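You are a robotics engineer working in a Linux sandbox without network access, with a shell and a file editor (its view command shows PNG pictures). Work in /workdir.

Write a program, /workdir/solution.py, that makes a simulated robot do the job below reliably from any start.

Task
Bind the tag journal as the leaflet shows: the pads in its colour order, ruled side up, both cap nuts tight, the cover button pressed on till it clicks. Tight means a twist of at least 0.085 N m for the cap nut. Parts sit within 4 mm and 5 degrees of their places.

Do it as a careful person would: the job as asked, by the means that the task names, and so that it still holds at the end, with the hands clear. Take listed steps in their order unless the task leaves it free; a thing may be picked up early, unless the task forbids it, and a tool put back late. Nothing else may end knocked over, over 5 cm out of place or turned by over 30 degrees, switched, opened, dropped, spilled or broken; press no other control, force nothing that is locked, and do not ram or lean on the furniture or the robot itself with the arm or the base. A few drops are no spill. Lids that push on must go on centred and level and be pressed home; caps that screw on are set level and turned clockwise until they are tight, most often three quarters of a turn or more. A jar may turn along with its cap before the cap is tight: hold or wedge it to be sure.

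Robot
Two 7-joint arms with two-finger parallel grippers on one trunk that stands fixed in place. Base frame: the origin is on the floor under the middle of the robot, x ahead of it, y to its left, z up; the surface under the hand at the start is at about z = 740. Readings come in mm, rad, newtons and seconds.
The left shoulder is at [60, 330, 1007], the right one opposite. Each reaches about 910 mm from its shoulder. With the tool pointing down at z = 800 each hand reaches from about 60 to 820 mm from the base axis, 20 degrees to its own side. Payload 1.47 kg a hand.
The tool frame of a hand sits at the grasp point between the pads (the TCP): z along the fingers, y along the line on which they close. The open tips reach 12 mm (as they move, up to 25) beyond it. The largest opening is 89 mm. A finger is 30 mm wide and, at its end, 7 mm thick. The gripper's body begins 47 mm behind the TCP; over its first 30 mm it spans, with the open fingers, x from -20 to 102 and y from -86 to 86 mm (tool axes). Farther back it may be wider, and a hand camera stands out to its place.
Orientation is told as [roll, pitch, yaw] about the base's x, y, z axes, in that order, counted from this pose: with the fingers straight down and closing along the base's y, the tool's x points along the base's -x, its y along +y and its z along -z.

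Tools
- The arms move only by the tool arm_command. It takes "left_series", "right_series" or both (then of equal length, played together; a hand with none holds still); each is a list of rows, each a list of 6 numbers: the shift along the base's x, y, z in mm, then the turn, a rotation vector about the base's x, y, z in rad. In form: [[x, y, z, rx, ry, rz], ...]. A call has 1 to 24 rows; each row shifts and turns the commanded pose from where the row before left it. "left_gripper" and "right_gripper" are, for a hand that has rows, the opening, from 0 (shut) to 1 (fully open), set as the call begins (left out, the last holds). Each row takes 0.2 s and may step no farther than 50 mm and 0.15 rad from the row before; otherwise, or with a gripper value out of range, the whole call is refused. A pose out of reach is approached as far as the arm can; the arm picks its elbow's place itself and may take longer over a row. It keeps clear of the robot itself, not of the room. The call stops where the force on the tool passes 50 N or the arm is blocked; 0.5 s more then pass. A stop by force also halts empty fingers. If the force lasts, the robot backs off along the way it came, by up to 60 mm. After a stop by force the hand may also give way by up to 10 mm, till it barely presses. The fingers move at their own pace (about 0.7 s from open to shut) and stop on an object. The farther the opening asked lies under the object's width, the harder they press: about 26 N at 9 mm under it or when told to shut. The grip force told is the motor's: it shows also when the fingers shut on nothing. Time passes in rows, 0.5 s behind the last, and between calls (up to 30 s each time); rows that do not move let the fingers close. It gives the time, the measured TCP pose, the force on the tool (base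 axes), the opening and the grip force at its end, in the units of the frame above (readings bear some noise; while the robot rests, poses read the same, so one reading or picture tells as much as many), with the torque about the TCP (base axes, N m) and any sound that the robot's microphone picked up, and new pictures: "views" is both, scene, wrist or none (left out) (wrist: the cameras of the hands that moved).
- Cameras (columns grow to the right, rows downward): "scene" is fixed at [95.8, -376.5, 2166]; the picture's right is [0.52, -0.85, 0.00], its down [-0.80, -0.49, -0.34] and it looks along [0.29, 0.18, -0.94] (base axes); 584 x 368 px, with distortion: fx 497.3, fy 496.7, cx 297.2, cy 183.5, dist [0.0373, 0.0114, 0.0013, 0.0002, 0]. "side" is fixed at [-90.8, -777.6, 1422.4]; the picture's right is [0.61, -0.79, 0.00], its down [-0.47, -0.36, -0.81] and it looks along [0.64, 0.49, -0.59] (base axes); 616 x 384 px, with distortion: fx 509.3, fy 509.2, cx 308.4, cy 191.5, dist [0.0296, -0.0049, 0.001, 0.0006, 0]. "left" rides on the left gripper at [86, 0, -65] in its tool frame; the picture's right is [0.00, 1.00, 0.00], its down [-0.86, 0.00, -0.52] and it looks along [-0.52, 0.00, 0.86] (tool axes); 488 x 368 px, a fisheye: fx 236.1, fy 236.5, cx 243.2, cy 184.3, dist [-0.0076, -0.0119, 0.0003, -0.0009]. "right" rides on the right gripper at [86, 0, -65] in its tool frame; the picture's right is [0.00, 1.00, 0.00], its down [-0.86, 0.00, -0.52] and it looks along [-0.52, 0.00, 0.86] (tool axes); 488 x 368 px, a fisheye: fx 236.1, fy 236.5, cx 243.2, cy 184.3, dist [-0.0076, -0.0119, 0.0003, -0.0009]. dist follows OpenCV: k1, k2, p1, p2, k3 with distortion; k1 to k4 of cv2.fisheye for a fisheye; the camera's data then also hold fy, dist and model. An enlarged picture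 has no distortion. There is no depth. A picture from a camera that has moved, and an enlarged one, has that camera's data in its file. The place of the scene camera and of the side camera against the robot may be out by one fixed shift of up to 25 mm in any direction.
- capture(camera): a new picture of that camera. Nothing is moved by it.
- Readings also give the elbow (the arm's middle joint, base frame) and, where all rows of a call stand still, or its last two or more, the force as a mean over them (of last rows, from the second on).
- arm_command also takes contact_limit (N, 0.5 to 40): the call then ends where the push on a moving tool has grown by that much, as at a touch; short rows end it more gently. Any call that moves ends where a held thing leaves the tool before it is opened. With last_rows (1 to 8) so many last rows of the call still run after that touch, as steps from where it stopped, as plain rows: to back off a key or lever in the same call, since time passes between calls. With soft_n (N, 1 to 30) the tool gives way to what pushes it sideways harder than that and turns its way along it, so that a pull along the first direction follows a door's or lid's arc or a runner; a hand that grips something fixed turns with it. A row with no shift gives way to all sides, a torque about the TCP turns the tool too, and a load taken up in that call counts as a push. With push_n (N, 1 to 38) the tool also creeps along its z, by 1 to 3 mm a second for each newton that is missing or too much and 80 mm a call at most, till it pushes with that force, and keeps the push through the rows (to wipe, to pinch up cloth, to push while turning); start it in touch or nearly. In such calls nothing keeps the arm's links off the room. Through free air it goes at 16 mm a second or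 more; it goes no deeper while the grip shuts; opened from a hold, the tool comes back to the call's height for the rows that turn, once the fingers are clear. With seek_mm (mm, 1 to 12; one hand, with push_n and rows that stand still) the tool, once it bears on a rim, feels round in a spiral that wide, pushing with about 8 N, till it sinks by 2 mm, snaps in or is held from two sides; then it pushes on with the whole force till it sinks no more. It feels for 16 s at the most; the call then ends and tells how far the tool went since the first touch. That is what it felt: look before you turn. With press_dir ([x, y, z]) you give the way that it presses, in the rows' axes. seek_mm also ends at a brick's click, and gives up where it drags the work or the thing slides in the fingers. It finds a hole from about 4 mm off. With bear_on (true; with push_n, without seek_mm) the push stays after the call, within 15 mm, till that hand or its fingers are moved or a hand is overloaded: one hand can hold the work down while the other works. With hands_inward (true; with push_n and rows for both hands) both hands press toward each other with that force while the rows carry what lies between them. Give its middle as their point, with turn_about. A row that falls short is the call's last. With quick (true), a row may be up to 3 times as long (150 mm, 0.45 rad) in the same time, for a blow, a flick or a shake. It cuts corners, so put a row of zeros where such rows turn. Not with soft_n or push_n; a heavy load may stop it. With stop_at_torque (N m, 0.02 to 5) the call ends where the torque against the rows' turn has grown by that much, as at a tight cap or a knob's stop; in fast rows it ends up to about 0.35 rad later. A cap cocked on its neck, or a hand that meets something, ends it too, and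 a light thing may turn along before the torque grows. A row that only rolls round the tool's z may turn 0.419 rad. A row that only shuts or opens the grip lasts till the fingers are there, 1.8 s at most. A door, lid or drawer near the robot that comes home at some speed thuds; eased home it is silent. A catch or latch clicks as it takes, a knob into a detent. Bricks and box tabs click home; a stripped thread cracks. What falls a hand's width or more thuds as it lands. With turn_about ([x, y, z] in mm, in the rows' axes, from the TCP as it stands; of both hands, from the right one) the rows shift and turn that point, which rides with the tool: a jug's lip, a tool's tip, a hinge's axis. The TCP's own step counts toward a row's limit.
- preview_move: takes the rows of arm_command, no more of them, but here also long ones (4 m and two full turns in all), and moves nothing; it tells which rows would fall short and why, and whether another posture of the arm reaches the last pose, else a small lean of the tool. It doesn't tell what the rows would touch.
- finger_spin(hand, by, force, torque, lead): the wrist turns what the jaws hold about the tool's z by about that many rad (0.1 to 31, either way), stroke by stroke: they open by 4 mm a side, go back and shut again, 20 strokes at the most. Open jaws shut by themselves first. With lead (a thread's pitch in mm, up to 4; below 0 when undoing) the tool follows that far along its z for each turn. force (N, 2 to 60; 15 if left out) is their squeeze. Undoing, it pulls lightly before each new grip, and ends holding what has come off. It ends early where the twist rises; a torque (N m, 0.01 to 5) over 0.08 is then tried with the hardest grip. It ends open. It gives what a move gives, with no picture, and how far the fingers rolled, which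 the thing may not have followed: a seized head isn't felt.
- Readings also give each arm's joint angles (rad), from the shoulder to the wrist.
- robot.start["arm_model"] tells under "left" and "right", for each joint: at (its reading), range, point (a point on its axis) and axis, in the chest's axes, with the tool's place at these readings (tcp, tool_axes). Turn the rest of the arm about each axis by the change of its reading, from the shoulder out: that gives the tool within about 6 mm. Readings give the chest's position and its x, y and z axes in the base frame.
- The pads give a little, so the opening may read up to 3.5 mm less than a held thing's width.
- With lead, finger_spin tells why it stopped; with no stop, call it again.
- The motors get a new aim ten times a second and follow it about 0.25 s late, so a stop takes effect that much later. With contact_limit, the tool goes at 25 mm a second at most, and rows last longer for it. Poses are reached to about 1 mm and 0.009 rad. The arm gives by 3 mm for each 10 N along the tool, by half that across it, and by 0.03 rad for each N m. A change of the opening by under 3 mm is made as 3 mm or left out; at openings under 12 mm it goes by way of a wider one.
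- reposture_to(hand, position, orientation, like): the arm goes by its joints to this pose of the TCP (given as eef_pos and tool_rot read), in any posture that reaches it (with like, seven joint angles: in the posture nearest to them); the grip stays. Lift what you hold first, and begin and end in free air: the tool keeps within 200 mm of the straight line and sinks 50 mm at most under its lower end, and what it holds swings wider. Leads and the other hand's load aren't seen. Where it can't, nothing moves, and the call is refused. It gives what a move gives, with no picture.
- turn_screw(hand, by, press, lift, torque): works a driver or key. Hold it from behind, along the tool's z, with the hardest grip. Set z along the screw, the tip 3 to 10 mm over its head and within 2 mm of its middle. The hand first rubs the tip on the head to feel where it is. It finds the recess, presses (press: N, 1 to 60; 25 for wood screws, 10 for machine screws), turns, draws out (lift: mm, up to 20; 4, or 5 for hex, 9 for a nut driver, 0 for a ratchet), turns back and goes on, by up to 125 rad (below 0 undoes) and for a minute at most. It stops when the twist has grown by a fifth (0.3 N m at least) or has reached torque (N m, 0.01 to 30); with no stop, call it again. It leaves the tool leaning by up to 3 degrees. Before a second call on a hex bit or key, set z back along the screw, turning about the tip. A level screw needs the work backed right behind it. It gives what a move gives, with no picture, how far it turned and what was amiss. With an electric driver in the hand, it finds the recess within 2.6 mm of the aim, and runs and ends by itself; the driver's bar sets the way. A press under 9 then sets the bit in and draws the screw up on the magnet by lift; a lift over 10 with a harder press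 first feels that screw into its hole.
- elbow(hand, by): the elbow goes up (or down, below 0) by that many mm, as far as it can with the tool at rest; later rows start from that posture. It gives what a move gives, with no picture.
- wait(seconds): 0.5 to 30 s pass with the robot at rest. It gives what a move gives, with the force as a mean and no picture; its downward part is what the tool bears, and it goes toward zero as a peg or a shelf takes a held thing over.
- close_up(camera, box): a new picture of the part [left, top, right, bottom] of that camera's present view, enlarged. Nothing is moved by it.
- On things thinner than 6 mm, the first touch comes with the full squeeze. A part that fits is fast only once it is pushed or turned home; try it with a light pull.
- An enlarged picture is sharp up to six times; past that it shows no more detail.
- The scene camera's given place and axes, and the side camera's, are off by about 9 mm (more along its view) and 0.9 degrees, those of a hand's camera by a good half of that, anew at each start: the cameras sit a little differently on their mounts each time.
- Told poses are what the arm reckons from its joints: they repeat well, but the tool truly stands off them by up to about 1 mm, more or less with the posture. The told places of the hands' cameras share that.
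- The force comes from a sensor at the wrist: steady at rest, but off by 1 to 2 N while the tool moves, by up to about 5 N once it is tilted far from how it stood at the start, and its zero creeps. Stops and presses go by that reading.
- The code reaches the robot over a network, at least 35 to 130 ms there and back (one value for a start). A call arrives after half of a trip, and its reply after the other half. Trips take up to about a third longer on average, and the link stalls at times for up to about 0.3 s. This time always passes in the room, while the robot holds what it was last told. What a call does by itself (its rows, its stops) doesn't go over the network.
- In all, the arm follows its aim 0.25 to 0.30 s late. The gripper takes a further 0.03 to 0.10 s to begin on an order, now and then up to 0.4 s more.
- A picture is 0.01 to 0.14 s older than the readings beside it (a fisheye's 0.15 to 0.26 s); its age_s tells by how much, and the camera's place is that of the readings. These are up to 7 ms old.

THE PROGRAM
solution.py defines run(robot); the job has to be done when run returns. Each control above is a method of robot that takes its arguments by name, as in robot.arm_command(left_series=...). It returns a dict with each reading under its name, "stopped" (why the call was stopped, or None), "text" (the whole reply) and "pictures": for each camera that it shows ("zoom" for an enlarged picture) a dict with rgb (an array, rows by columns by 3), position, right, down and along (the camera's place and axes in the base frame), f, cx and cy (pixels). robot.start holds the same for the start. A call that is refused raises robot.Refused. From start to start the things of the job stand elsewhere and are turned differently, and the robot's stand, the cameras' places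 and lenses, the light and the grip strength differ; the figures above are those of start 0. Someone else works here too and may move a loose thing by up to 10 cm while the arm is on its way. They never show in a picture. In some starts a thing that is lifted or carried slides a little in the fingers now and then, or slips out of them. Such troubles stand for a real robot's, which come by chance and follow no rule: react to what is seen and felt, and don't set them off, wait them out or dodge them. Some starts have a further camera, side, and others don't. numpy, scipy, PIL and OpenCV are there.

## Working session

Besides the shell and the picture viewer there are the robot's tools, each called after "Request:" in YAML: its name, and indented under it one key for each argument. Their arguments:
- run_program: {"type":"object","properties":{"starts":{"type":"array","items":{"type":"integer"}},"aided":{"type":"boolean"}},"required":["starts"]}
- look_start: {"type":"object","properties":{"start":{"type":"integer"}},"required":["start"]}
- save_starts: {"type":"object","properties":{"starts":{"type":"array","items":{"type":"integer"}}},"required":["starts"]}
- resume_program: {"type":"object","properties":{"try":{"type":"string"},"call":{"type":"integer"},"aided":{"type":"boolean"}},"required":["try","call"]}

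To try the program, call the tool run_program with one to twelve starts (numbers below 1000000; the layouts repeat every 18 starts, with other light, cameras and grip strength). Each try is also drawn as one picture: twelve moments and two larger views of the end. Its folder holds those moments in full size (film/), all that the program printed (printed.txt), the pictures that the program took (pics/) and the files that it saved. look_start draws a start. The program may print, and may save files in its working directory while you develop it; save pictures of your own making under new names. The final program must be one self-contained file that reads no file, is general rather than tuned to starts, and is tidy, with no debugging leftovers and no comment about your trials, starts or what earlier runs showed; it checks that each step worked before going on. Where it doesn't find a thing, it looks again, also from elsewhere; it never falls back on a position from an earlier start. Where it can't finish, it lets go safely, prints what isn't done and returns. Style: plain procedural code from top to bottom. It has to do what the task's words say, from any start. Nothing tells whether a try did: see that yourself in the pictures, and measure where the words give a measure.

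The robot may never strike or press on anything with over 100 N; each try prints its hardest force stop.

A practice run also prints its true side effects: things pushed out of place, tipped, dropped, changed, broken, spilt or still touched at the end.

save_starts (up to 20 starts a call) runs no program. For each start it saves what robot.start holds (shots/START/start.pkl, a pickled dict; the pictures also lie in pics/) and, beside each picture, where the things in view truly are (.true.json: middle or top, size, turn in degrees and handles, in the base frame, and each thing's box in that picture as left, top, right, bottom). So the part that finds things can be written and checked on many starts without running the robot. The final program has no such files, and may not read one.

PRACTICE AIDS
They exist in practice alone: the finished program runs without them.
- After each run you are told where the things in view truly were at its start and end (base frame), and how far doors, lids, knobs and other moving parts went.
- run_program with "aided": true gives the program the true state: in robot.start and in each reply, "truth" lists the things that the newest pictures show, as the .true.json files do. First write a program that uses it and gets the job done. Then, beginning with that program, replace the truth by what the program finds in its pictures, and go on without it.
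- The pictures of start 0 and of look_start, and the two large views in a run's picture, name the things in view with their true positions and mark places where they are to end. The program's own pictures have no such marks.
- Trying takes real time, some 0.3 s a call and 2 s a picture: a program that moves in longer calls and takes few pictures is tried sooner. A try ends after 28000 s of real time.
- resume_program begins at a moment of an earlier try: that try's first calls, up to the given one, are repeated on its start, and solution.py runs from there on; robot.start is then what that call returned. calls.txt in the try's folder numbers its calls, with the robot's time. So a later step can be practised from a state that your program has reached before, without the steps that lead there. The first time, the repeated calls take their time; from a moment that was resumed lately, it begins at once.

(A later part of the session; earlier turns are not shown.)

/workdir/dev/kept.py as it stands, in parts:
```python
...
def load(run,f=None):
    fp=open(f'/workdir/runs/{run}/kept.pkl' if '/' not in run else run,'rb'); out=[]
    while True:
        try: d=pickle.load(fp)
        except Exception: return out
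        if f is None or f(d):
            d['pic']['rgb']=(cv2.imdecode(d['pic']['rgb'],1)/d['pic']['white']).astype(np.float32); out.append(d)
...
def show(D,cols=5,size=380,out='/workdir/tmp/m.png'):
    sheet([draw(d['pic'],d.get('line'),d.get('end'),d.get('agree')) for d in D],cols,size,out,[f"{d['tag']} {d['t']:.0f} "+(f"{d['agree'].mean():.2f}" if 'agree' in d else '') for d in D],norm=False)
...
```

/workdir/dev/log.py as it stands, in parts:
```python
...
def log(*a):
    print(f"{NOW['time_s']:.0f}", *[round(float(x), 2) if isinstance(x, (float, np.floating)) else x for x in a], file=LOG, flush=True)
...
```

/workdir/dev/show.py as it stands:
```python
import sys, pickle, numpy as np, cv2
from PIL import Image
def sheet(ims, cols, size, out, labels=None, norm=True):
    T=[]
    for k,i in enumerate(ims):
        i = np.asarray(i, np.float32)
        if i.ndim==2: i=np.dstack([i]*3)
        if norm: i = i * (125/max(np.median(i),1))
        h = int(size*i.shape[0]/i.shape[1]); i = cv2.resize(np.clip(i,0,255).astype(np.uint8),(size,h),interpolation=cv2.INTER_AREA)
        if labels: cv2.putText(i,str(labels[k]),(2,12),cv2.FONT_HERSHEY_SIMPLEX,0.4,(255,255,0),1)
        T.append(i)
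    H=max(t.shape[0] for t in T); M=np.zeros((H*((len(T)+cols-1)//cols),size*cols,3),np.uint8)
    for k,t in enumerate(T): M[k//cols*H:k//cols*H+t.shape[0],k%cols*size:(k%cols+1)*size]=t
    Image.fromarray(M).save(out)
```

```bash
cd /workdir; python3 dev/kept.py 018_start3 375 612 "d['tag']=='fit'"; for n in 12 7; do echo == $n; awk '/inspect cap nut/{f=1} f' runs/018_start$n/log.txt | cut -c1-300 | head -42; done
```

```text
== 12
375 inspect cap nut [616.98 -43.96 748.  ] [array([615.98, -40.96, 748.  ,   0.  ,   0.  ,   0.  ])]
375 measure nut [616.76 -40.68 736.72   0.     0.     0.  ] 0.47
375 lying [615.35 -42.   741.59  -3.04   0.     0.  ] [0.45 0.85 0.28 0.69 0.82 0.47 0.82 0.58 0.68 0.74 0.78 0.42]
375 grasp cap nut 2.24 left [605.4  -43.01 760.86  -3.04  -0.     0.  ] False
377   go right [556.8  -80.1  935.9    0.47   0.25  -0.  ] [ 0.24  0.16  0.23  2.03 -0.06  0.71  0.03] 88.8 [-0.4, -0.7, 0.0] None []
380   park right [ 380.7 -538.8 1019.8    0.    -0.    -0. ] [-0.53 -0.32 -0.04  2.21 -0.01  1.25 -0.57] None
385   go left [606.5  -43.6  813.8   -3.04  -0.    -0.  ] [ 0.31  0.88  0.44  1.26 -0.39  1.09 -2.24] 25.6 [0.3, 0.7, 0.4] None []
386   go left [606.4  -43.1  782.6   -3.04  -0.    -0.  ] [ 0.32  0.92  0.43  1.28 -0.4   1.03 -2.23] 25.6 [0.5, 0.8, 0.3] None []
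388   go left [606.5  -43.4  764.9   -3.04  -0.    -0.  ] [ 0.32  0.95  0.42  1.27 -0.41  1.   -2.23] 25.6 [0.1, 0.7, 0.6] stopped in row 6 (left hand): the force on the tool changed by as much as was asked; the commanded pose now li []
388 SETBACK cap nut the fingers met something on their way down
390   go left [606.7  -43.1  935.5   -3.04  -0.    -0.  ] [ 0.33  0.78  0.48  1.07 -0.34  1.36 -2.28] 25.6 [0.3, 0.8, 0.0] None []
393   park left [ 379.5  540.2 1020.2   -0.    -0.    -0. ] [-0.54 -0.32 -0.04  2.21 -0.01  1.25 -0.57] None
398   go right [553.9  -78.4  833.8    0.48   0.25   0.  ] [ 0.05  0.35  0.43  2.12 -0.29  0.46  0.2 ] 88.8 [-0.3, -0.7, 0.2] None []
398 inspect cap nut [615.35 -42.   748.  ] [array([616.35, -41.  , 748.  ,   0.  ,   0.  ,   0.  ])]
398 measure nut [617.01 -40.38 736.89   0.     0.     0.  ] 0.43
398 lying [615.87 -42.06 744.22  -1.48   0.     0.  ] [0.78 0.47 0.38 0.58 0.8  0.55 0.54 0.59 0.55 0.61 0.72 0.38]
398 grasp cap nut 3.69 left [615.9  -42.46 766.79  -1.48   0.3    0.  ] False
401   go right [554.3  -78.3  935.8    0.48   0.25   0.  ] [-0.01  0.17  0.5   2.03 -0.12  0.71  0.07] 88.8 [-0.1, -0.8, 0.2] None []
402   park right [ 380.  -540.6 1019.7   -0.     0.     0. ] [-0.55 -0.32 -0.03  2.22 -0.01  1.24 -0.57] None
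407   go left [616.2  -43.3  789.7   -1.48   0.3    0.  ] [ 0.21  0.82  0.41  1.52 -0.07  0.68 -0.95] 25.6 [0.2, 0.9, 0.1] None []
409   go left [616.7  -42.6  774.    -1.48   0.3    0.01] [ 0.22  0.84  0.4   1.52 -0.07  0.65 -0.95] 25.6 [-0.4, 1.0, 1.2] stopped in row 6 (left hand): the force on the tool changed by as much as was asked; the commanded pose now li []
409 SETBACK cap nut the fingers met something on their way down
411   go left [617.1  -42.9  935.2   -1.48   0.3    0.01] [ 0.19  0.63  0.46  1.4  -0.03  0.98 -0.92] 25.6 [0.4, 0.9, 0.2] None []
412   park left [ 379.4   541.   1020.2    -0.      0.     -0.01] [-0.53 -0.32 -0.05  2.21 -0.01  1.25 -0.57] None
417   go right [555.1  -76.8  834.1    0.48   0.25  -0.01] [ 0.04  0.36  0.43  2.11 -0.32  0.47  0.23] 88.8 [-0.2, -0.7, 0.3] None []
417 inspect cap nut [615.87 -42.06 748.  ] [array([615.87, -41.06, 748.  ,   0.  ,   0.  ,   0.  ])]
417 measure nut [617.1  -41.6  736.48   0.     0.     0.  ] 0.53
417 lying [615.89 -41.97 746.83  -3.04   0.     0.  ] [0.85 0.66 0.65 0.72 0.73 0.47 0.64 0.58 0.39 0.78 0.74 0.7 ]
417 grasp cap nut 2.24 left [605.95 -43.   766.1   -3.04  -0.     0.  ] False
420   go right [555.2  -76.6  935.7    0.48   0.25  -0.01] [-0.02  0.17  0.51  2.02 -0.14  0.72  0.1 ] 88.8 [-0.2, -0.5, 0.1] None []
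421   park right [ 379.2 -540.8 1020.3    0.     0.    -0. ] [-0.51 -0.33 -0.07  2.22 -0.02  1.24 -0.57] None
426   go left [606.6  -42.7  816.9   -3.04  -0.     0.01] [ 0.31  0.87  0.44  1.27 -0.37  1.08 -2.25] 25.6 [0.3, 0.7, 0.2] None []
427   go left [606.3  -42.8  787.1   -3.04  -0.     0.01] [ 0.31  0.91  0.43  1.28 -0.39  1.02 -2.24] 25.6 [0.2, 0.7, -0.1] None []
429   go left [607.   -43.   766.2   -3.04  -0.     0.01] [ 0.32  0.94  0.42  1.29 -0.4   0.99 -2.24] 25.6 [0.1, 0.7, 0.1] None []
431   go left [607.   -43.1  766.2   -3.04   0.    -0.  ] [ 0.33  0.95  0.41  1.28 -0.4   1.   -2.23] 13.7 [0.2, 0.6, 0.1] None []
431 pick lying nut left [605.95 -43.   766.1   -3.04  -0.     0.  ] 0.1 13.7
437   go left [ 436.7  -158.6   875.4    -0.98    0.85    0.  ] [ 0.21  0.59  0.93  2.19  0.81 -0.49 -1.07] 13.7 [0.0, 0.8, 0.0] None []
439   go left [ 383.   -194.8   875.2    -0.33    1.11    0.  ] [ 0.84  0.98  0.76  1.75  1.1  -1.36 -0.82] 13.7 [-0.1, 0.4, -0.1] None ['left hand out of reach, approached as far as the arm can: row 7 (row 7: the arm would meet the other arm; short by 4.0 mm and 0.035 rad)']
439 SETBACK cap nut a pose is out of reach
440   go left [ 382.8  -194.9   875.5    -0.34    1.11    0.  ] [ 0.84  0.97  0.76  1.75  1.1  -1.36 -0.82] 13.7 [0.0, 0.5, 0.0] None ['left hand out of reach, approached as far as the arm can: row 1 (row 1: the arm would meet the other arm; short by 18.0 mm and 0.105 rad)']
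440 SETBACK cap nut a pose is out of reach
441   go left [ 382.8  -194.9   875.5    -0.34    1.11    0.  ] [ 0.84  0.97  0.76  1.75  1.1  -1.36 -0.82] 13.7 [-0.1, 0.5, -0.1] None ['left hand out of reach, approached as far as the arm can: row 1 (row 1: the arm would meet the other arm; short by 18.0 mm and 0.105 rad)']
== 7
357 inspect cap nut [542.65  36.46 748.  ] []
360   go right [638.6  -79.2  836.5   -0.36   0.25   0.  ] [-0.15  0.73  0.77  1.65 -0.87  0.92  1.34] 88.8 [-0.6, -0.3, 0.1] None []
360 inspect cap nut [ 700.96 -100.45  748.  ] [array([702.96, -99.45, 748.  ,   0.  ,   0.  ,   0.  ]), array([ 687.96, -200.45,  748.  ,    0.  ,    0.  ,    0.  ])]
360 measure nut [702.62 -99.83 753.38   0.     0.     0.  ] 1.0
360 grasp cap nut 0.01 right [702.62 -99.83 769.65   0.26  -0.     0.  ] True
364   go right [ 702.   -100.    791.1     0.26    0.     -0.01] [-0.1   1.13  0.85  1.09 -0.81  1.24  0.43] 25.5 [-0.2, 0.0, -0.1] None []
366   go right [ 702.6  -100.5   769.9     0.27    0.      0.  ] [-0.1   1.16  0.84  1.09 -0.82  1.2   0.42] 25.5 [-0.1, -0.2, 0.3] None []
367   go right [ 702.5  -100.4   769.9     0.27    0.      0.  ] [-0.1   1.16  0.84  1.09 -0.82  1.2   0.42] 5.2 [-0.1, -0.1, 0.1] None []
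367 pick nut right [702.62 -99.83 769.65   0.26  -0.     0.  ] 0.25 5.2
369   go right [ 702.5  -100.4   769.9     0.27    0.      0.  ] [-0.1   1.16  0.84  1.09 -0.82  1.2   0.42] 26.0 [0.1, -0.1, 0.2] None []
369 SETBACK cap nut the fingers did not close on the part
370   go right [702.7  -99.6  935.2    0.27   0.     0.  ] [-0.01  0.99  0.85  0.84 -0.68  1.52  0.32] 26.0 [-0.3, 0.2, 0.2] None []
373   park right [ 379.9 -540.1 1019.7    0.    -0.    -0. ] [-0.58 -0.32  0.    2.21 -0.    1.25 -0.58] None
377   go right [640.1  -79.1  837.1   -0.36   0.25   0.  ] [ 0.12  0.61  0.4   1.67 -0.58  0.8   1.19] 88.8 [-0.1, -0.1, -0.1] None []
377 inspect cap nut [702.62 -99.83 748.  ] [array([779.62, -36.83, 748.  ,   0.  ,   0.  ,   0.  ]), array([ 688.62, -199.83,  748.  ,    0.  ,    0.  ,    0.  ])]
380   go right [719.9  -63.4  837.5    0.39   0.25  -0.  ] [ 0.02  0.88  0.55  1.31 -0.55  0.84  0.29] 88.8 [-0.5, -0.2, 0.6] None []
380 inspect cap nut [779.62 -36.83 748.  ] [array([778.62, -37.83, 748.  ,   0.  ,   0.  ,   0.  ])]
380 measure nut [779.05 -38.4  753.97   0.     0.     0.  ] 0.93
380 grasp cap nut 2.92 left [777.48 -37.98 774.24  -0.26   0.45   0.  ] False
382   go right [719.3  -63.4  935.7    0.39   0.25  -0.  ] [ 0.    0.78  0.62  1.2  -0.51  1.05  0.24] 88.8 [-0.2, -0.1, 0.1] None []
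384   park right [ 379.6 -540.8 1019.8    0.    -0.    -0. ] [-0.53 -0.32 -0.04  2.21 -0.02  1.25 -0.57] None
390   go left [778.3  -37.7  795.4   -0.27   0.45   0.  ] [ 0.38  1.21  0.25  0.81 -0.46  0.73  0.44] 25.5 [0.1, -0.2, 0.0] None []
391   go left [777.8  -38.   774.3   -0.27   0.45   0.  ] [ 0.39  1.25  0.24  0.79 -0.46  0.7   0.44] 25.5 [-0.1, -0.1, -0.2] None []
393   go left [777.8  -37.9  774.    -0.27   0.45   0.  ] [ 0.39  1.25  0.24  0.79 -0.46  0.7   0.44] 14.0 [-0.2, -0.3, -0.3] None []
393 pick nut left [777.48 -37.98 774.24  -0.26   0.45   0.  ] 0.06 14.0
398   go left [ 291.5  -227.8   845.      0.      0.45    0.  ] [ 1.11  0.53  0.23  1.75 -0.74  0.9   1.78] 14.0 [-0.1, -0.5, -0.2] None ['left hand out of reach, approached as far as the arm can: row 18 (row 18: the arm would meet the other arm; short by 8.0 mm and 0.0 rad)']
398 SETBACK cap nut a pose is out of reach
399   go left [ 292.1  -228.5   843.3     0.      0.46   -0.01] [ 1.08  0.54  0.27  1.75 -0.77  0.89  1.8 ] 14.0 [0.6, -0.2, -0.7] None ['left hand out of reach, approached as far as the arm can: row 3 (row 3: the arm would meet the other arm; short by 6.0 mm and 0.0 rad)']
399 SETBACK cap nut a pose is out of reach
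401   go left [ 292.4  -228.    843.6    -0.      0.45    0.01] [ 1.08  0.54  0.27  1.74 -0.76  0.9   1.79] 14.0 [-0.1, -0.4, -0.4] None ['left hand out of reach, approached as far as the arm can: row 3 (row 3: the arm would meet the other arm; short by 7.0 mm and 0.0 rad)']
401 SETBACK cap nut a pose is out of reach
402   go left [ 291.9  -227.9   845.      0.      0.45   -0.  ] [ 1.08  0.53  0.26  1.75 -0.76  0.89  1.8 ] 14.0 [-0.4, 0.5, -0.8] None ['left hand out of reach, approached as far as the arm can: row 3 (row 3: the arm would meet the other arm; short by 7.0 mm and 0.0 rad)']
402 SETBACK cap nut a pose is out of reach
403   go left [ 292.5  -228.5   845.3     0.      0.45   -0.  ] [ 1.08  0.53  0.26  1.75 -0.76  0.9   1.8 ] 14.0 [-0.4, -0.4, -0.9] None ['left hand out of reach, approached as far as the arm can: row 3 (row 3: the arm would meet the other arm; short by 8.0 mm and 0.0 rad)']
```

View /workdir/tmp/m.png

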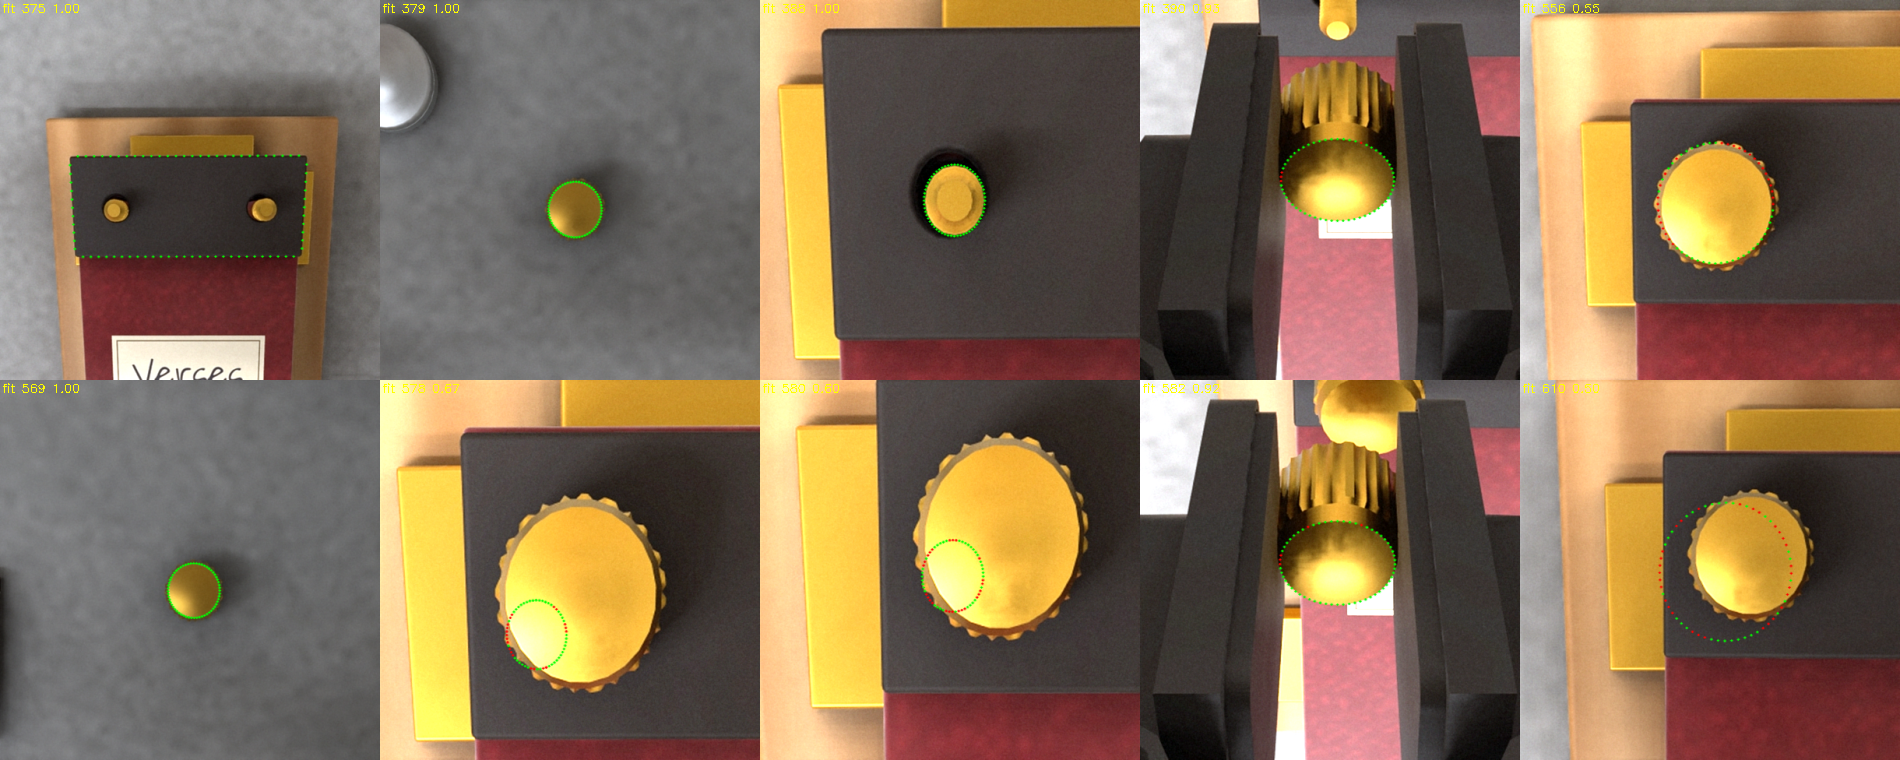

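```bash
cd /workdir; ls -la --time-style=full-iso runs/018_start*/log.txt runs/018_start*/solution.py | cut -c30-; grep -n -B3 -A9 "SETBACK" runs/018_start14/log.txt | cut -c1-190 | grep -v park | head -90
```

```text
6 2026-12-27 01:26:09.301623999 +0000 runs/018_start12/log.txt
9 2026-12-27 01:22:17.474982219 +0000 runs/018_start12/solution.py
8 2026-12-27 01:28:12.706121157 +0000 runs/018_start14/log.txt
9 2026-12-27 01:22:17.338173209 +0000 runs/018_start14/solution.py
0 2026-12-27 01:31:17.804956311 +0000 runs/018_start3/log.txt
9 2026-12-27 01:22:16.844326200 +0000 runs/018_start3/solution.py
1 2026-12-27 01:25:55.300550457 +0000 runs/018_start7/log.txt
9 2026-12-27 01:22:17.560637313 +0000 runs/018_start7/solution.py
92-173   go right [ 649.5  -422.7   774.3     0.17   -0.01    0.02] [-2.68 -0.86  2.35  1.63  0.72  0.98 -0.76] 56.0 [0.6, -0.2, 0.2] None []
93-173 pick pad right [ 649.3  -422.05  774.06    0.17   -0.01    0.01] -0.26 56.0
94-175   go right [ 646.6  -381.1   874.7     0.14   -0.01    0.01] [-2.55 -0.68  2.25  1.62  0.58  1.13 -0.58] 46.8 [0.4, -0.2, -0.1] stopped in row 5 (right hand): the held thing left the 
95:175 SETBACK pad 2 stopped in row 5 (right hand): the held thing left the tool; the commanded pose is now the measured one
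96-176   go right [ 646.5  -381.    935.      0.14   -0.01    0.01] [-2.52 -0.63  2.19  1.53  0.54  1.26 -0.55] 46.8 [0.2, -0.2, -0.2] None []
98-183   go right [ 577.1  -443.8   863.1     0.17    0.24    0.01] [-0.36  0.2   0.12  2.19  0.16  0.54 -0.54] 88.8 [-0.6, 0.6, -0.6] None []
99-183 inspect pad 2 [ 645.72 -422.45  756.  ] [array([ 645.72, -422.45,  756.  ,    0.16,    0.  ,    0.  ])]
100-183 measure pad [ 645.86 -421.66  758.98    0.18   -0.      0.  ] 0.98
101-183 grasp pad 2 0.03 right [ 649.38 -421.07  775.15    0.18   -0.      0.  ] True
102-185   go right [ 649.9  -421.4   796.9     0.18   -0.      0.  ] [-0.22  0.63  0.08  1.67 -0.05  0.85 -0.3 ] 68.0 [0.2, -0.3, -0.7] None []
103-187   go right [ 649.5  -421.2   775.1     0.18   -0.      0.  ] [-0.22  0.67  0.07  1.68 -0.06  0.8  -0.3 ] 68.0 [0.1, -0.5, -0.3] None []
104-188   go right [ 649.7  -421.    775.7     0.18   -0.01   -0.  ] [-0.21  0.67  0.07  1.67 -0.06  0.81 -0.29] 56.0 [0.6, 0.2, 0.8] None []
--
128-216   go right [623.8  -31.9  775.     0.02  -0.01   0.  ] [ 0.36  0.81  0.17  1.44 -0.15  0.92  0.55] 56.0 [-0.1, -0.2, -0.1] None []
129-216 pick pad right [624.18 -31.97 775.47   0.02  -0.    -0.  ] -0.37 56.0
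130-219   go right [ 634.7 -225.3  873.2   -0.    -0.    -0. ] [ 0.07  0.48  0.13  1.68 -0.07  0.99  0.23] 44.8 [0.1, -0.1, -0.6] stopped in row 12 (right hand): the held thing left the tool
131:219 SETBACK pad 3 stopped in row 12 (right hand): the held thing left the tool; the commanded pose is now the measured one
132-220   go right [ 634.6 -224.9  934.9   -0.    -0.    -0. ] [ 0.07  0.41  0.13  1.59 -0.06  1.15  0.22] 47.6 [0.2, -0.3, -0.5] None []
134-227   go right [549.2  -42.7  862.     0.02   0.25   0.  ] [ 0.02  0.38  0.58  2.   -0.53  0.67  0.92] 88.8 [-0.5, -0.1, -0.7] None []
135-227 inspect pad 3 [620.61 -32.06 756.  ] [array([ 632.61, -216.06,  756.  ,   -0.16,    0.  ,    0.  ])]
136-230   go right [ 560.1  -214.2   862.4    -0.16    0.25    0.  ] [-0.25  0.18  0.5   2.24 -0.35  0.53  0.68] 88.8 [-0.4, -0.4, -0.7] None []
137-230 inspect pad 3 [ 632.61 -216.06  756.  ] [array([ 632.61, -212.06,  756.  ,    0.05,    0.  ,    0.  ])]
138-230 measure pad [ 632.18 -212.46  773.42    0.04   -0.     -0.  ] 1.0
139-230 grasp pad 3 2.25 right [ 635.7  -212.27  789.59    0.04   -0.     -0.  ] True
140-232   go right [ 636.2  -212.    811.2     0.04   -0.     -0.01] [-0.21  0.64  0.49  1.7  -0.37  0.91  0.4 ] 68.0 [0.5, -0.3, 0.0] None []
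--
172-271   go left [621.2  231.6  775.8   -0.03  -0.01  -0.  ] [-0.14  0.62  0.35  1.8  -0.28  0.77  0.33] 56.0 [0.5, -0.2, 0.5] None []
173-271 pick pad left [621.11 231.33 776.28  -0.03  -0.    -0.  ] -0.58 56.0
174-274   go left [451.4   61.3  874.3   -0.59   0.    -0.  ] [-0.01  0.16  0.63  2.17 -0.13  0.84  0.1 ] 46.8 [0.4, 0.0, 0.3] stopped in row 10 (left hand): the held thing left the tool; th
175:274 SETBACK pad 4 stopped in row 10 (left hand): the held thing left the tool; the commanded pose is now the measured one
176-275   go left [451.3   60.9  935.    -0.59   0.    -0.  ] [-0.03  0.06  0.64  2.08 -0.04  1.01  0.04] 46.8 [0.2, -0.3, 0.5] None []
178-280   go left [553.9  230.6  857.    -0.03   0.25   0.01] [-0.19  0.14  0.4   2.31 -0.24  0.46  0.37] 88.8 [0.7, -0.4, 0.2] None []
179-280 inspect pad 4 [617.57 231.36 756.  ] []
180-283   go left [482.   238.3  857.4   -0.06   0.25   0.  ] [-0.19 -0.09  0.42  2.57 -0.02  0.41  0.2 ] 88.8 [0.9, -0.6, 0.4] None []
181-283 inspect pad 4 [546.41 236.29 756.  ] [array([494.41,  96.29, 756.  ,  -0.58,   0.  ,   0.  ])]
182-284   go left [481.7  238.5  934.8   -0.06   0.25   0.  ] [-0.15 -0.27  0.38  2.48  0.09  0.67  0.1 ] 88.8 [0.9, -0.4, 0.2] None []
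184-291   go right [428.5  128.   861.8   -0.58   0.25   0.  ] [ 0.3   0.69  0.88  1.65 -0.84  1.19  2.03] 88.8 [-0.7, -0.5, -0.5] None []
--
190-297   go right [487.   103.3  772.4   -0.45   0.15  -0.  ] [ 0.22  0.88  0.8   1.62 -0.9   1.    1.81] 56.0 [-0.4, -0.3, 0.0] None []
191-297 pick pad right [487.08 102.94 772.67  -0.45   0.15  -0.  ] -0.17 56.0
192-299   go right [548.4  -35.3  874.7   -0.25   0.09   0.  ] [-0.29  0.66  1.04  1.78 -0.73  1.06  1.27] 46.8 [-0.3, 0.4, -0.2] stopped in row 8 (right hand): the held thing left the tool;
193:299 SETBACK pad 4 stopped in row 8 (right hand): the held thing left the tool; the commanded pose is now the measured one
194-301   go right [547.8  -35.1  935.4   -0.25   0.09   0.  ] [-0.32  0.57  1.1   1.71 -0.63  1.17  1.2 ] 46.8 [-0.2, -0.2, -0.4] None []
196-309   go right [418.2  125.9  863.5   -0.44   0.25  -0.  ] [ 0.25  0.66  0.92  1.72 -0.85  1.14  1.93] 88.8 [-0.3, -0.5, -0.6] None []
197-309 inspect pad 4 [486.06 103.38 756.  ] [array([494.06,  27.38, 756.  ,  -0.31,   0.  ,   0.  ])]
198-312   go right [422.8   40.   863.2   -0.31   0.25  -0.  ] [-0.09  0.44  1.04  2.06 -0.8   0.93  1.72] 88.8 [-0.2, -0.7, -0.6] None []
199-312 inspect pad 4 [494.06  27.38 756.  ] [array([534.06,  15.38, 756.  ,  -0.26,   0.  ,   0.  ])]
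200-314   go right [462.    24.6  862.4   -0.26   0.25   0.  ] [-0.12  0.47  1.    2.01 -0.82  0.91  1.6 ] 88.8 [-0.2, -0.3, -0.8] None []
201-314 inspect pad 4 [534.06  15.38 756.  ] [array([542.06,  11.38, 756.  ,  -0.26,   0.  ,   0.  ])]
202-314 measure pad [536.26  13.87 760.61  -0.28   0.13   0.21] 1.0
--
206-320   go right [536.3    9.9  777.4   -0.28   0.13   0.21] [-0.18  0.76  0.85  1.94 -0.94  0.59  1.49] 46.8 [0.5, 0.4, -0.5] None []
207-320 pick pad right [536.67  10.28 776.77  -0.28   0.13   0.21] 0.33 46.8
208-321   go right [536.4    9.9  777.4   -0.28   0.13   0.21] [-0.18  0.76  0.85  1.94 -0.94  0.59  1.49] 68.0 [0.1, 0.2, -1.1] None []
209:321 SETBACK pad 4 the fingers did not close on the part
210-323   go right [536.4   10.1  935.5   -0.28   0.13   0.21] [-0.4   0.54  1.18  1.87 -0.63  0.88  1.29] 68.0 [0.2, 0.0, -0.6] None []
212-331   go right [465.9   24.1  863.6   -0.27   0.25  -0.  ] [-0.03  0.43  0.89  2.   -0.74  0.88  1.56] 88.8 [-0.8, -0.3, -0.7] None []
213-331 inspect pad 4 [536.26  13.87 756.  ] [array([460.26,  45.87, 756.  ,  -0.21,   0.  ,   0.  ])]
214-333   go right [388.6   50.9  862.8   -0.21   0.25  -0.  ] [ 0.02  0.32  0.96  2.14 -0.69  0.83  1.63] 88.8 [-0.6, -0.4, -0.5] None []
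215-333 inspect pad 4 [460.26  45.87 756.  ] [array([452.26,  49.87, 756.  ,  -0.21,   0.  ,   0.  ])]
216-333 measure pad [455.94  48.38 744.57  -0.2   -0.    -0.  ] 1.0
217-333 grasp pad 4 0.1 right [459.4   47.73 760.74  -0.2   -0.    -0.  ] True
218-336   go right [459.4   47.2  782.8   -0.2    0.    -0.01] [ 0.04  0.71  0.81  1.87 -0.68  0.87  1.4 ] 68.0 [0.0, -0.2, -0.3] None []
--
370-523 pin post [ 726.94 -180.95  813.  ] 0.92 1.0
371-523 journal [ 726.97 -198.98  802.      0.      0.      0.  ] 36.06
372-525   go right [ 722.6 -199.3  852.2    0.    -0.     0. ] [-0.04  0.88  0.39  1.12 -0.32  1.19  0.34] 48.8 [0.5, -0.3, -0.2] stopped in row 8 (right hand): the held thing left the tool;
373:525 SETBACK strip stopped in row 8 (right hand): the held thing left the tool; the commanded pose is now the measured one
374-526   go right [ 722.3 -199.6  934.9    0.     0.     0. ] [-0.01  0.84  0.39  0.96 -0.29  1.4   0.31] 48.8 [0.5, -0.3, -0.2] None []
376-533   go right [392.5  -25.   832.3    0.77   0.25   0.  ] [ 0.01  0.06  0.72  2.52 -0.08  0.33  0.03] 88.8 [0.7, 0.0, -0.7] None []
377-533 inspect strip [437.9   30.89 756.  ] []
378-538   go right [ 320.6  -361.    832.4    -0.97    0.25   -0.01] [-0.49 -0.72  0.69  3.05  0.39  0.6   0.75] 88.8 [-0.6, -0.7, -0.4] None []
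379-538 inspect strip [ 370.17 -415.36  756.  ] []
380-543   go right [ 322.1  -119.4   832.4     0.71    0.25    0.  ] [ 0.3  -0.36  0.47  2.9   0.45  0.34 -0.35] 88.8 [0.0, 0.4, -0.5] None []
381-543 inspect strip [370.48 -64.46 756.  ] []
382-547   go right [ 500.1  -422.8   832.8    -0.18    0.25   -0.  ] [-0.41  0.04  0.2   2.53 -0.01  0.33 -0.02] 88.8 [-0.6, -0.5, -0.6] None []
--
399-587 inspect strip [368.31 -76.85 756.  ] []
400-591   go right [ 504.5  -432.8   832.3    -0.2     0.25   -0.  ] [ 0.14  0.06 -0.36  2.51  0.07  0.33 -0.08] 88.8 [-0.7, -0.4, -0.5] None []
401-591 inspect strip [ 576.17 -438.88  756.  ] []
402:591 SETBACK strip the strip is not found
403-593   go right [ 504.7  -433.5   935.2    -0.2     0.25   -0.  ] [ 0.12 -0.18 -0.35  2.4  -0.09  0.66  0.04] 88.8 [-0.3, -0.3, -1.0] None []
405-598   go left [ 364.9   149.2  1006.1     0.      0.25   -0.  ] [-0.18 -0.76  0.65  2.51  0.39  1.07  0.22] 88.8 [1.0, -0.7, 0.3] None []
406-601   go left [544.6  149.   999.7    0.     0.35  -0.  ] [-0.59 -0.14  0.96  2.15 -0.01  0.75  0.39] 88.8 [1.1, -0.6, 0.1] None []
407-603   go left [685.2  149.   991.2   -0.01   0.55   0.  ] [-0.41  0.39  0.83  1.79 -0.76  0.66  0.81] 88.8 [1.3, -0.9, -0.2] None []
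409-608   go right [ 358.4  -559.9  1011.9    -0.01    0.25    0.  ] [-0.55 -0.5  -0.17  2.43  0.09  1.02 -0.74] 88.8 [-0.4, -0.2, -0.4] None []
410-610   go right [ 537.3  -559.2  1005.1     0.      0.35    0.  ] [-0.41 -0.04 -0.09  2.07  0.23  0.81 -0.63] 88.8 [-0.7, -0.3, -0.9] None []
411-612   go right [ 677.4  -559.6   994.      0.      0.55   -0.  ] [-0.37  0.3  -0.03  1.78  0.39  0.58 -0.67] 88.8 [-1.2, 0.0, -1.4] None []
--
418-631 inspect strip [367.65 -76.97 756.  ] []
```

```bash
cd /workdir; grep -h "in hand\|lower\|seated\|aside" runs/018_start14/log.txt | cut -c1-150; python3 - <<'E'
import sys; sys.path.insert(0,'dev')
from kept import *
import re
ts=[float(l.split()[0]) for l in open('runs/018_start14/log.txt') if 'SETBACK' in l][:6]
D=load('018_start14',lambda d:d['tag']=='wide')
out=[]
for t in ts: out+= [d for d in D if d['t']>t][:2]
show(out,4,470)
E
```

```text
125 aside left [420.    28.   761.88  -0.7    0.     0.  ] 1.12
152 in hand pad [ -4.02   0.03 -17.48   0.     0.01   0.  ] [ 0.02  0.03 -0.44  0.    0.01  0.  ] 1.0
157 lower -1.91
163 seated pad [-0.33 -0.52 -1.97 -0.   -0.   -0.  ] 0.99
196 in hand pad [ -4.02   0.19 -16.17   0.     0.01  -0.01] [-0.24  0.19  0.57  0.    0.   -0.01] 0.94
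201 lower -0.57
207 seated pad [-0.05 -0.46 -0.87 -0.    0.   -0.  ] 0.93
242 in hand pad [ -3.24  -0.12 -16.77   0.01   0.    -0.  ] [ 0.13 -0.12  0.21  0.01  0.   -0.  ] 0.99
251 lower -0.24
257 seated pad [-0.18 -0.28 -1.1  -0.01  0.01 -0.  ] 0.98
348 in hand pad [ -3.14   0.19 -17.71   0.     0.    -0.  ] [ 0.13  0.19  0.13  0.    0.   -0.  ] 0.78
356 lower -1.18
362 seated pad [-0.61 -0.34 -1.2  -0.    0.01 -0.01] 1.0
381 in hand pad [ -2.97  -0.25 -17.81   0.01   0.01  -0.01] [ 0.41 -0.25 -0.4   0.01  0.01 -0.01] 0.92
384 lower -0.87
390 seated pad [-0.17  0.5  -1.38  0.    0.01 -0.01] 0.92
407 in hand pad [ -3.22  -0.08 -15.71   0.     0.01  -0.01] [ 0.38 -0.08  0.77  0.    0.01 -0.01] 0.99
410 lower -0.21
416 seated pad [-0.63  0.05 -1.44 -0.    0.01 -0.  ] 0.99
434 in hand pad [ -3.24  -0.31 -18.96   0.01   0.01  -0.  ] [ 0.25 -0.31 -2.18  0.01  0.01 -0.  ] 0.92
442 lower -0.65
448 seated pad [ 0.09 -0.14 -1.67 -0.    0.   -0.  ] 0.97
465 in hand cover [ -3.61  -0.37 -17.22  -0.     0.     0.  ] [ 0.44 -0.37  0.76 -0.    0.    0.  ] 0.9
469 lower -1.23
474 seated cover [-0.51  0.09 -1.97 -0.   -0.   -0.  ] 1.0
496 aside left [436.    28.   766.21   0.7    0.6    0.  ] 2.29
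```

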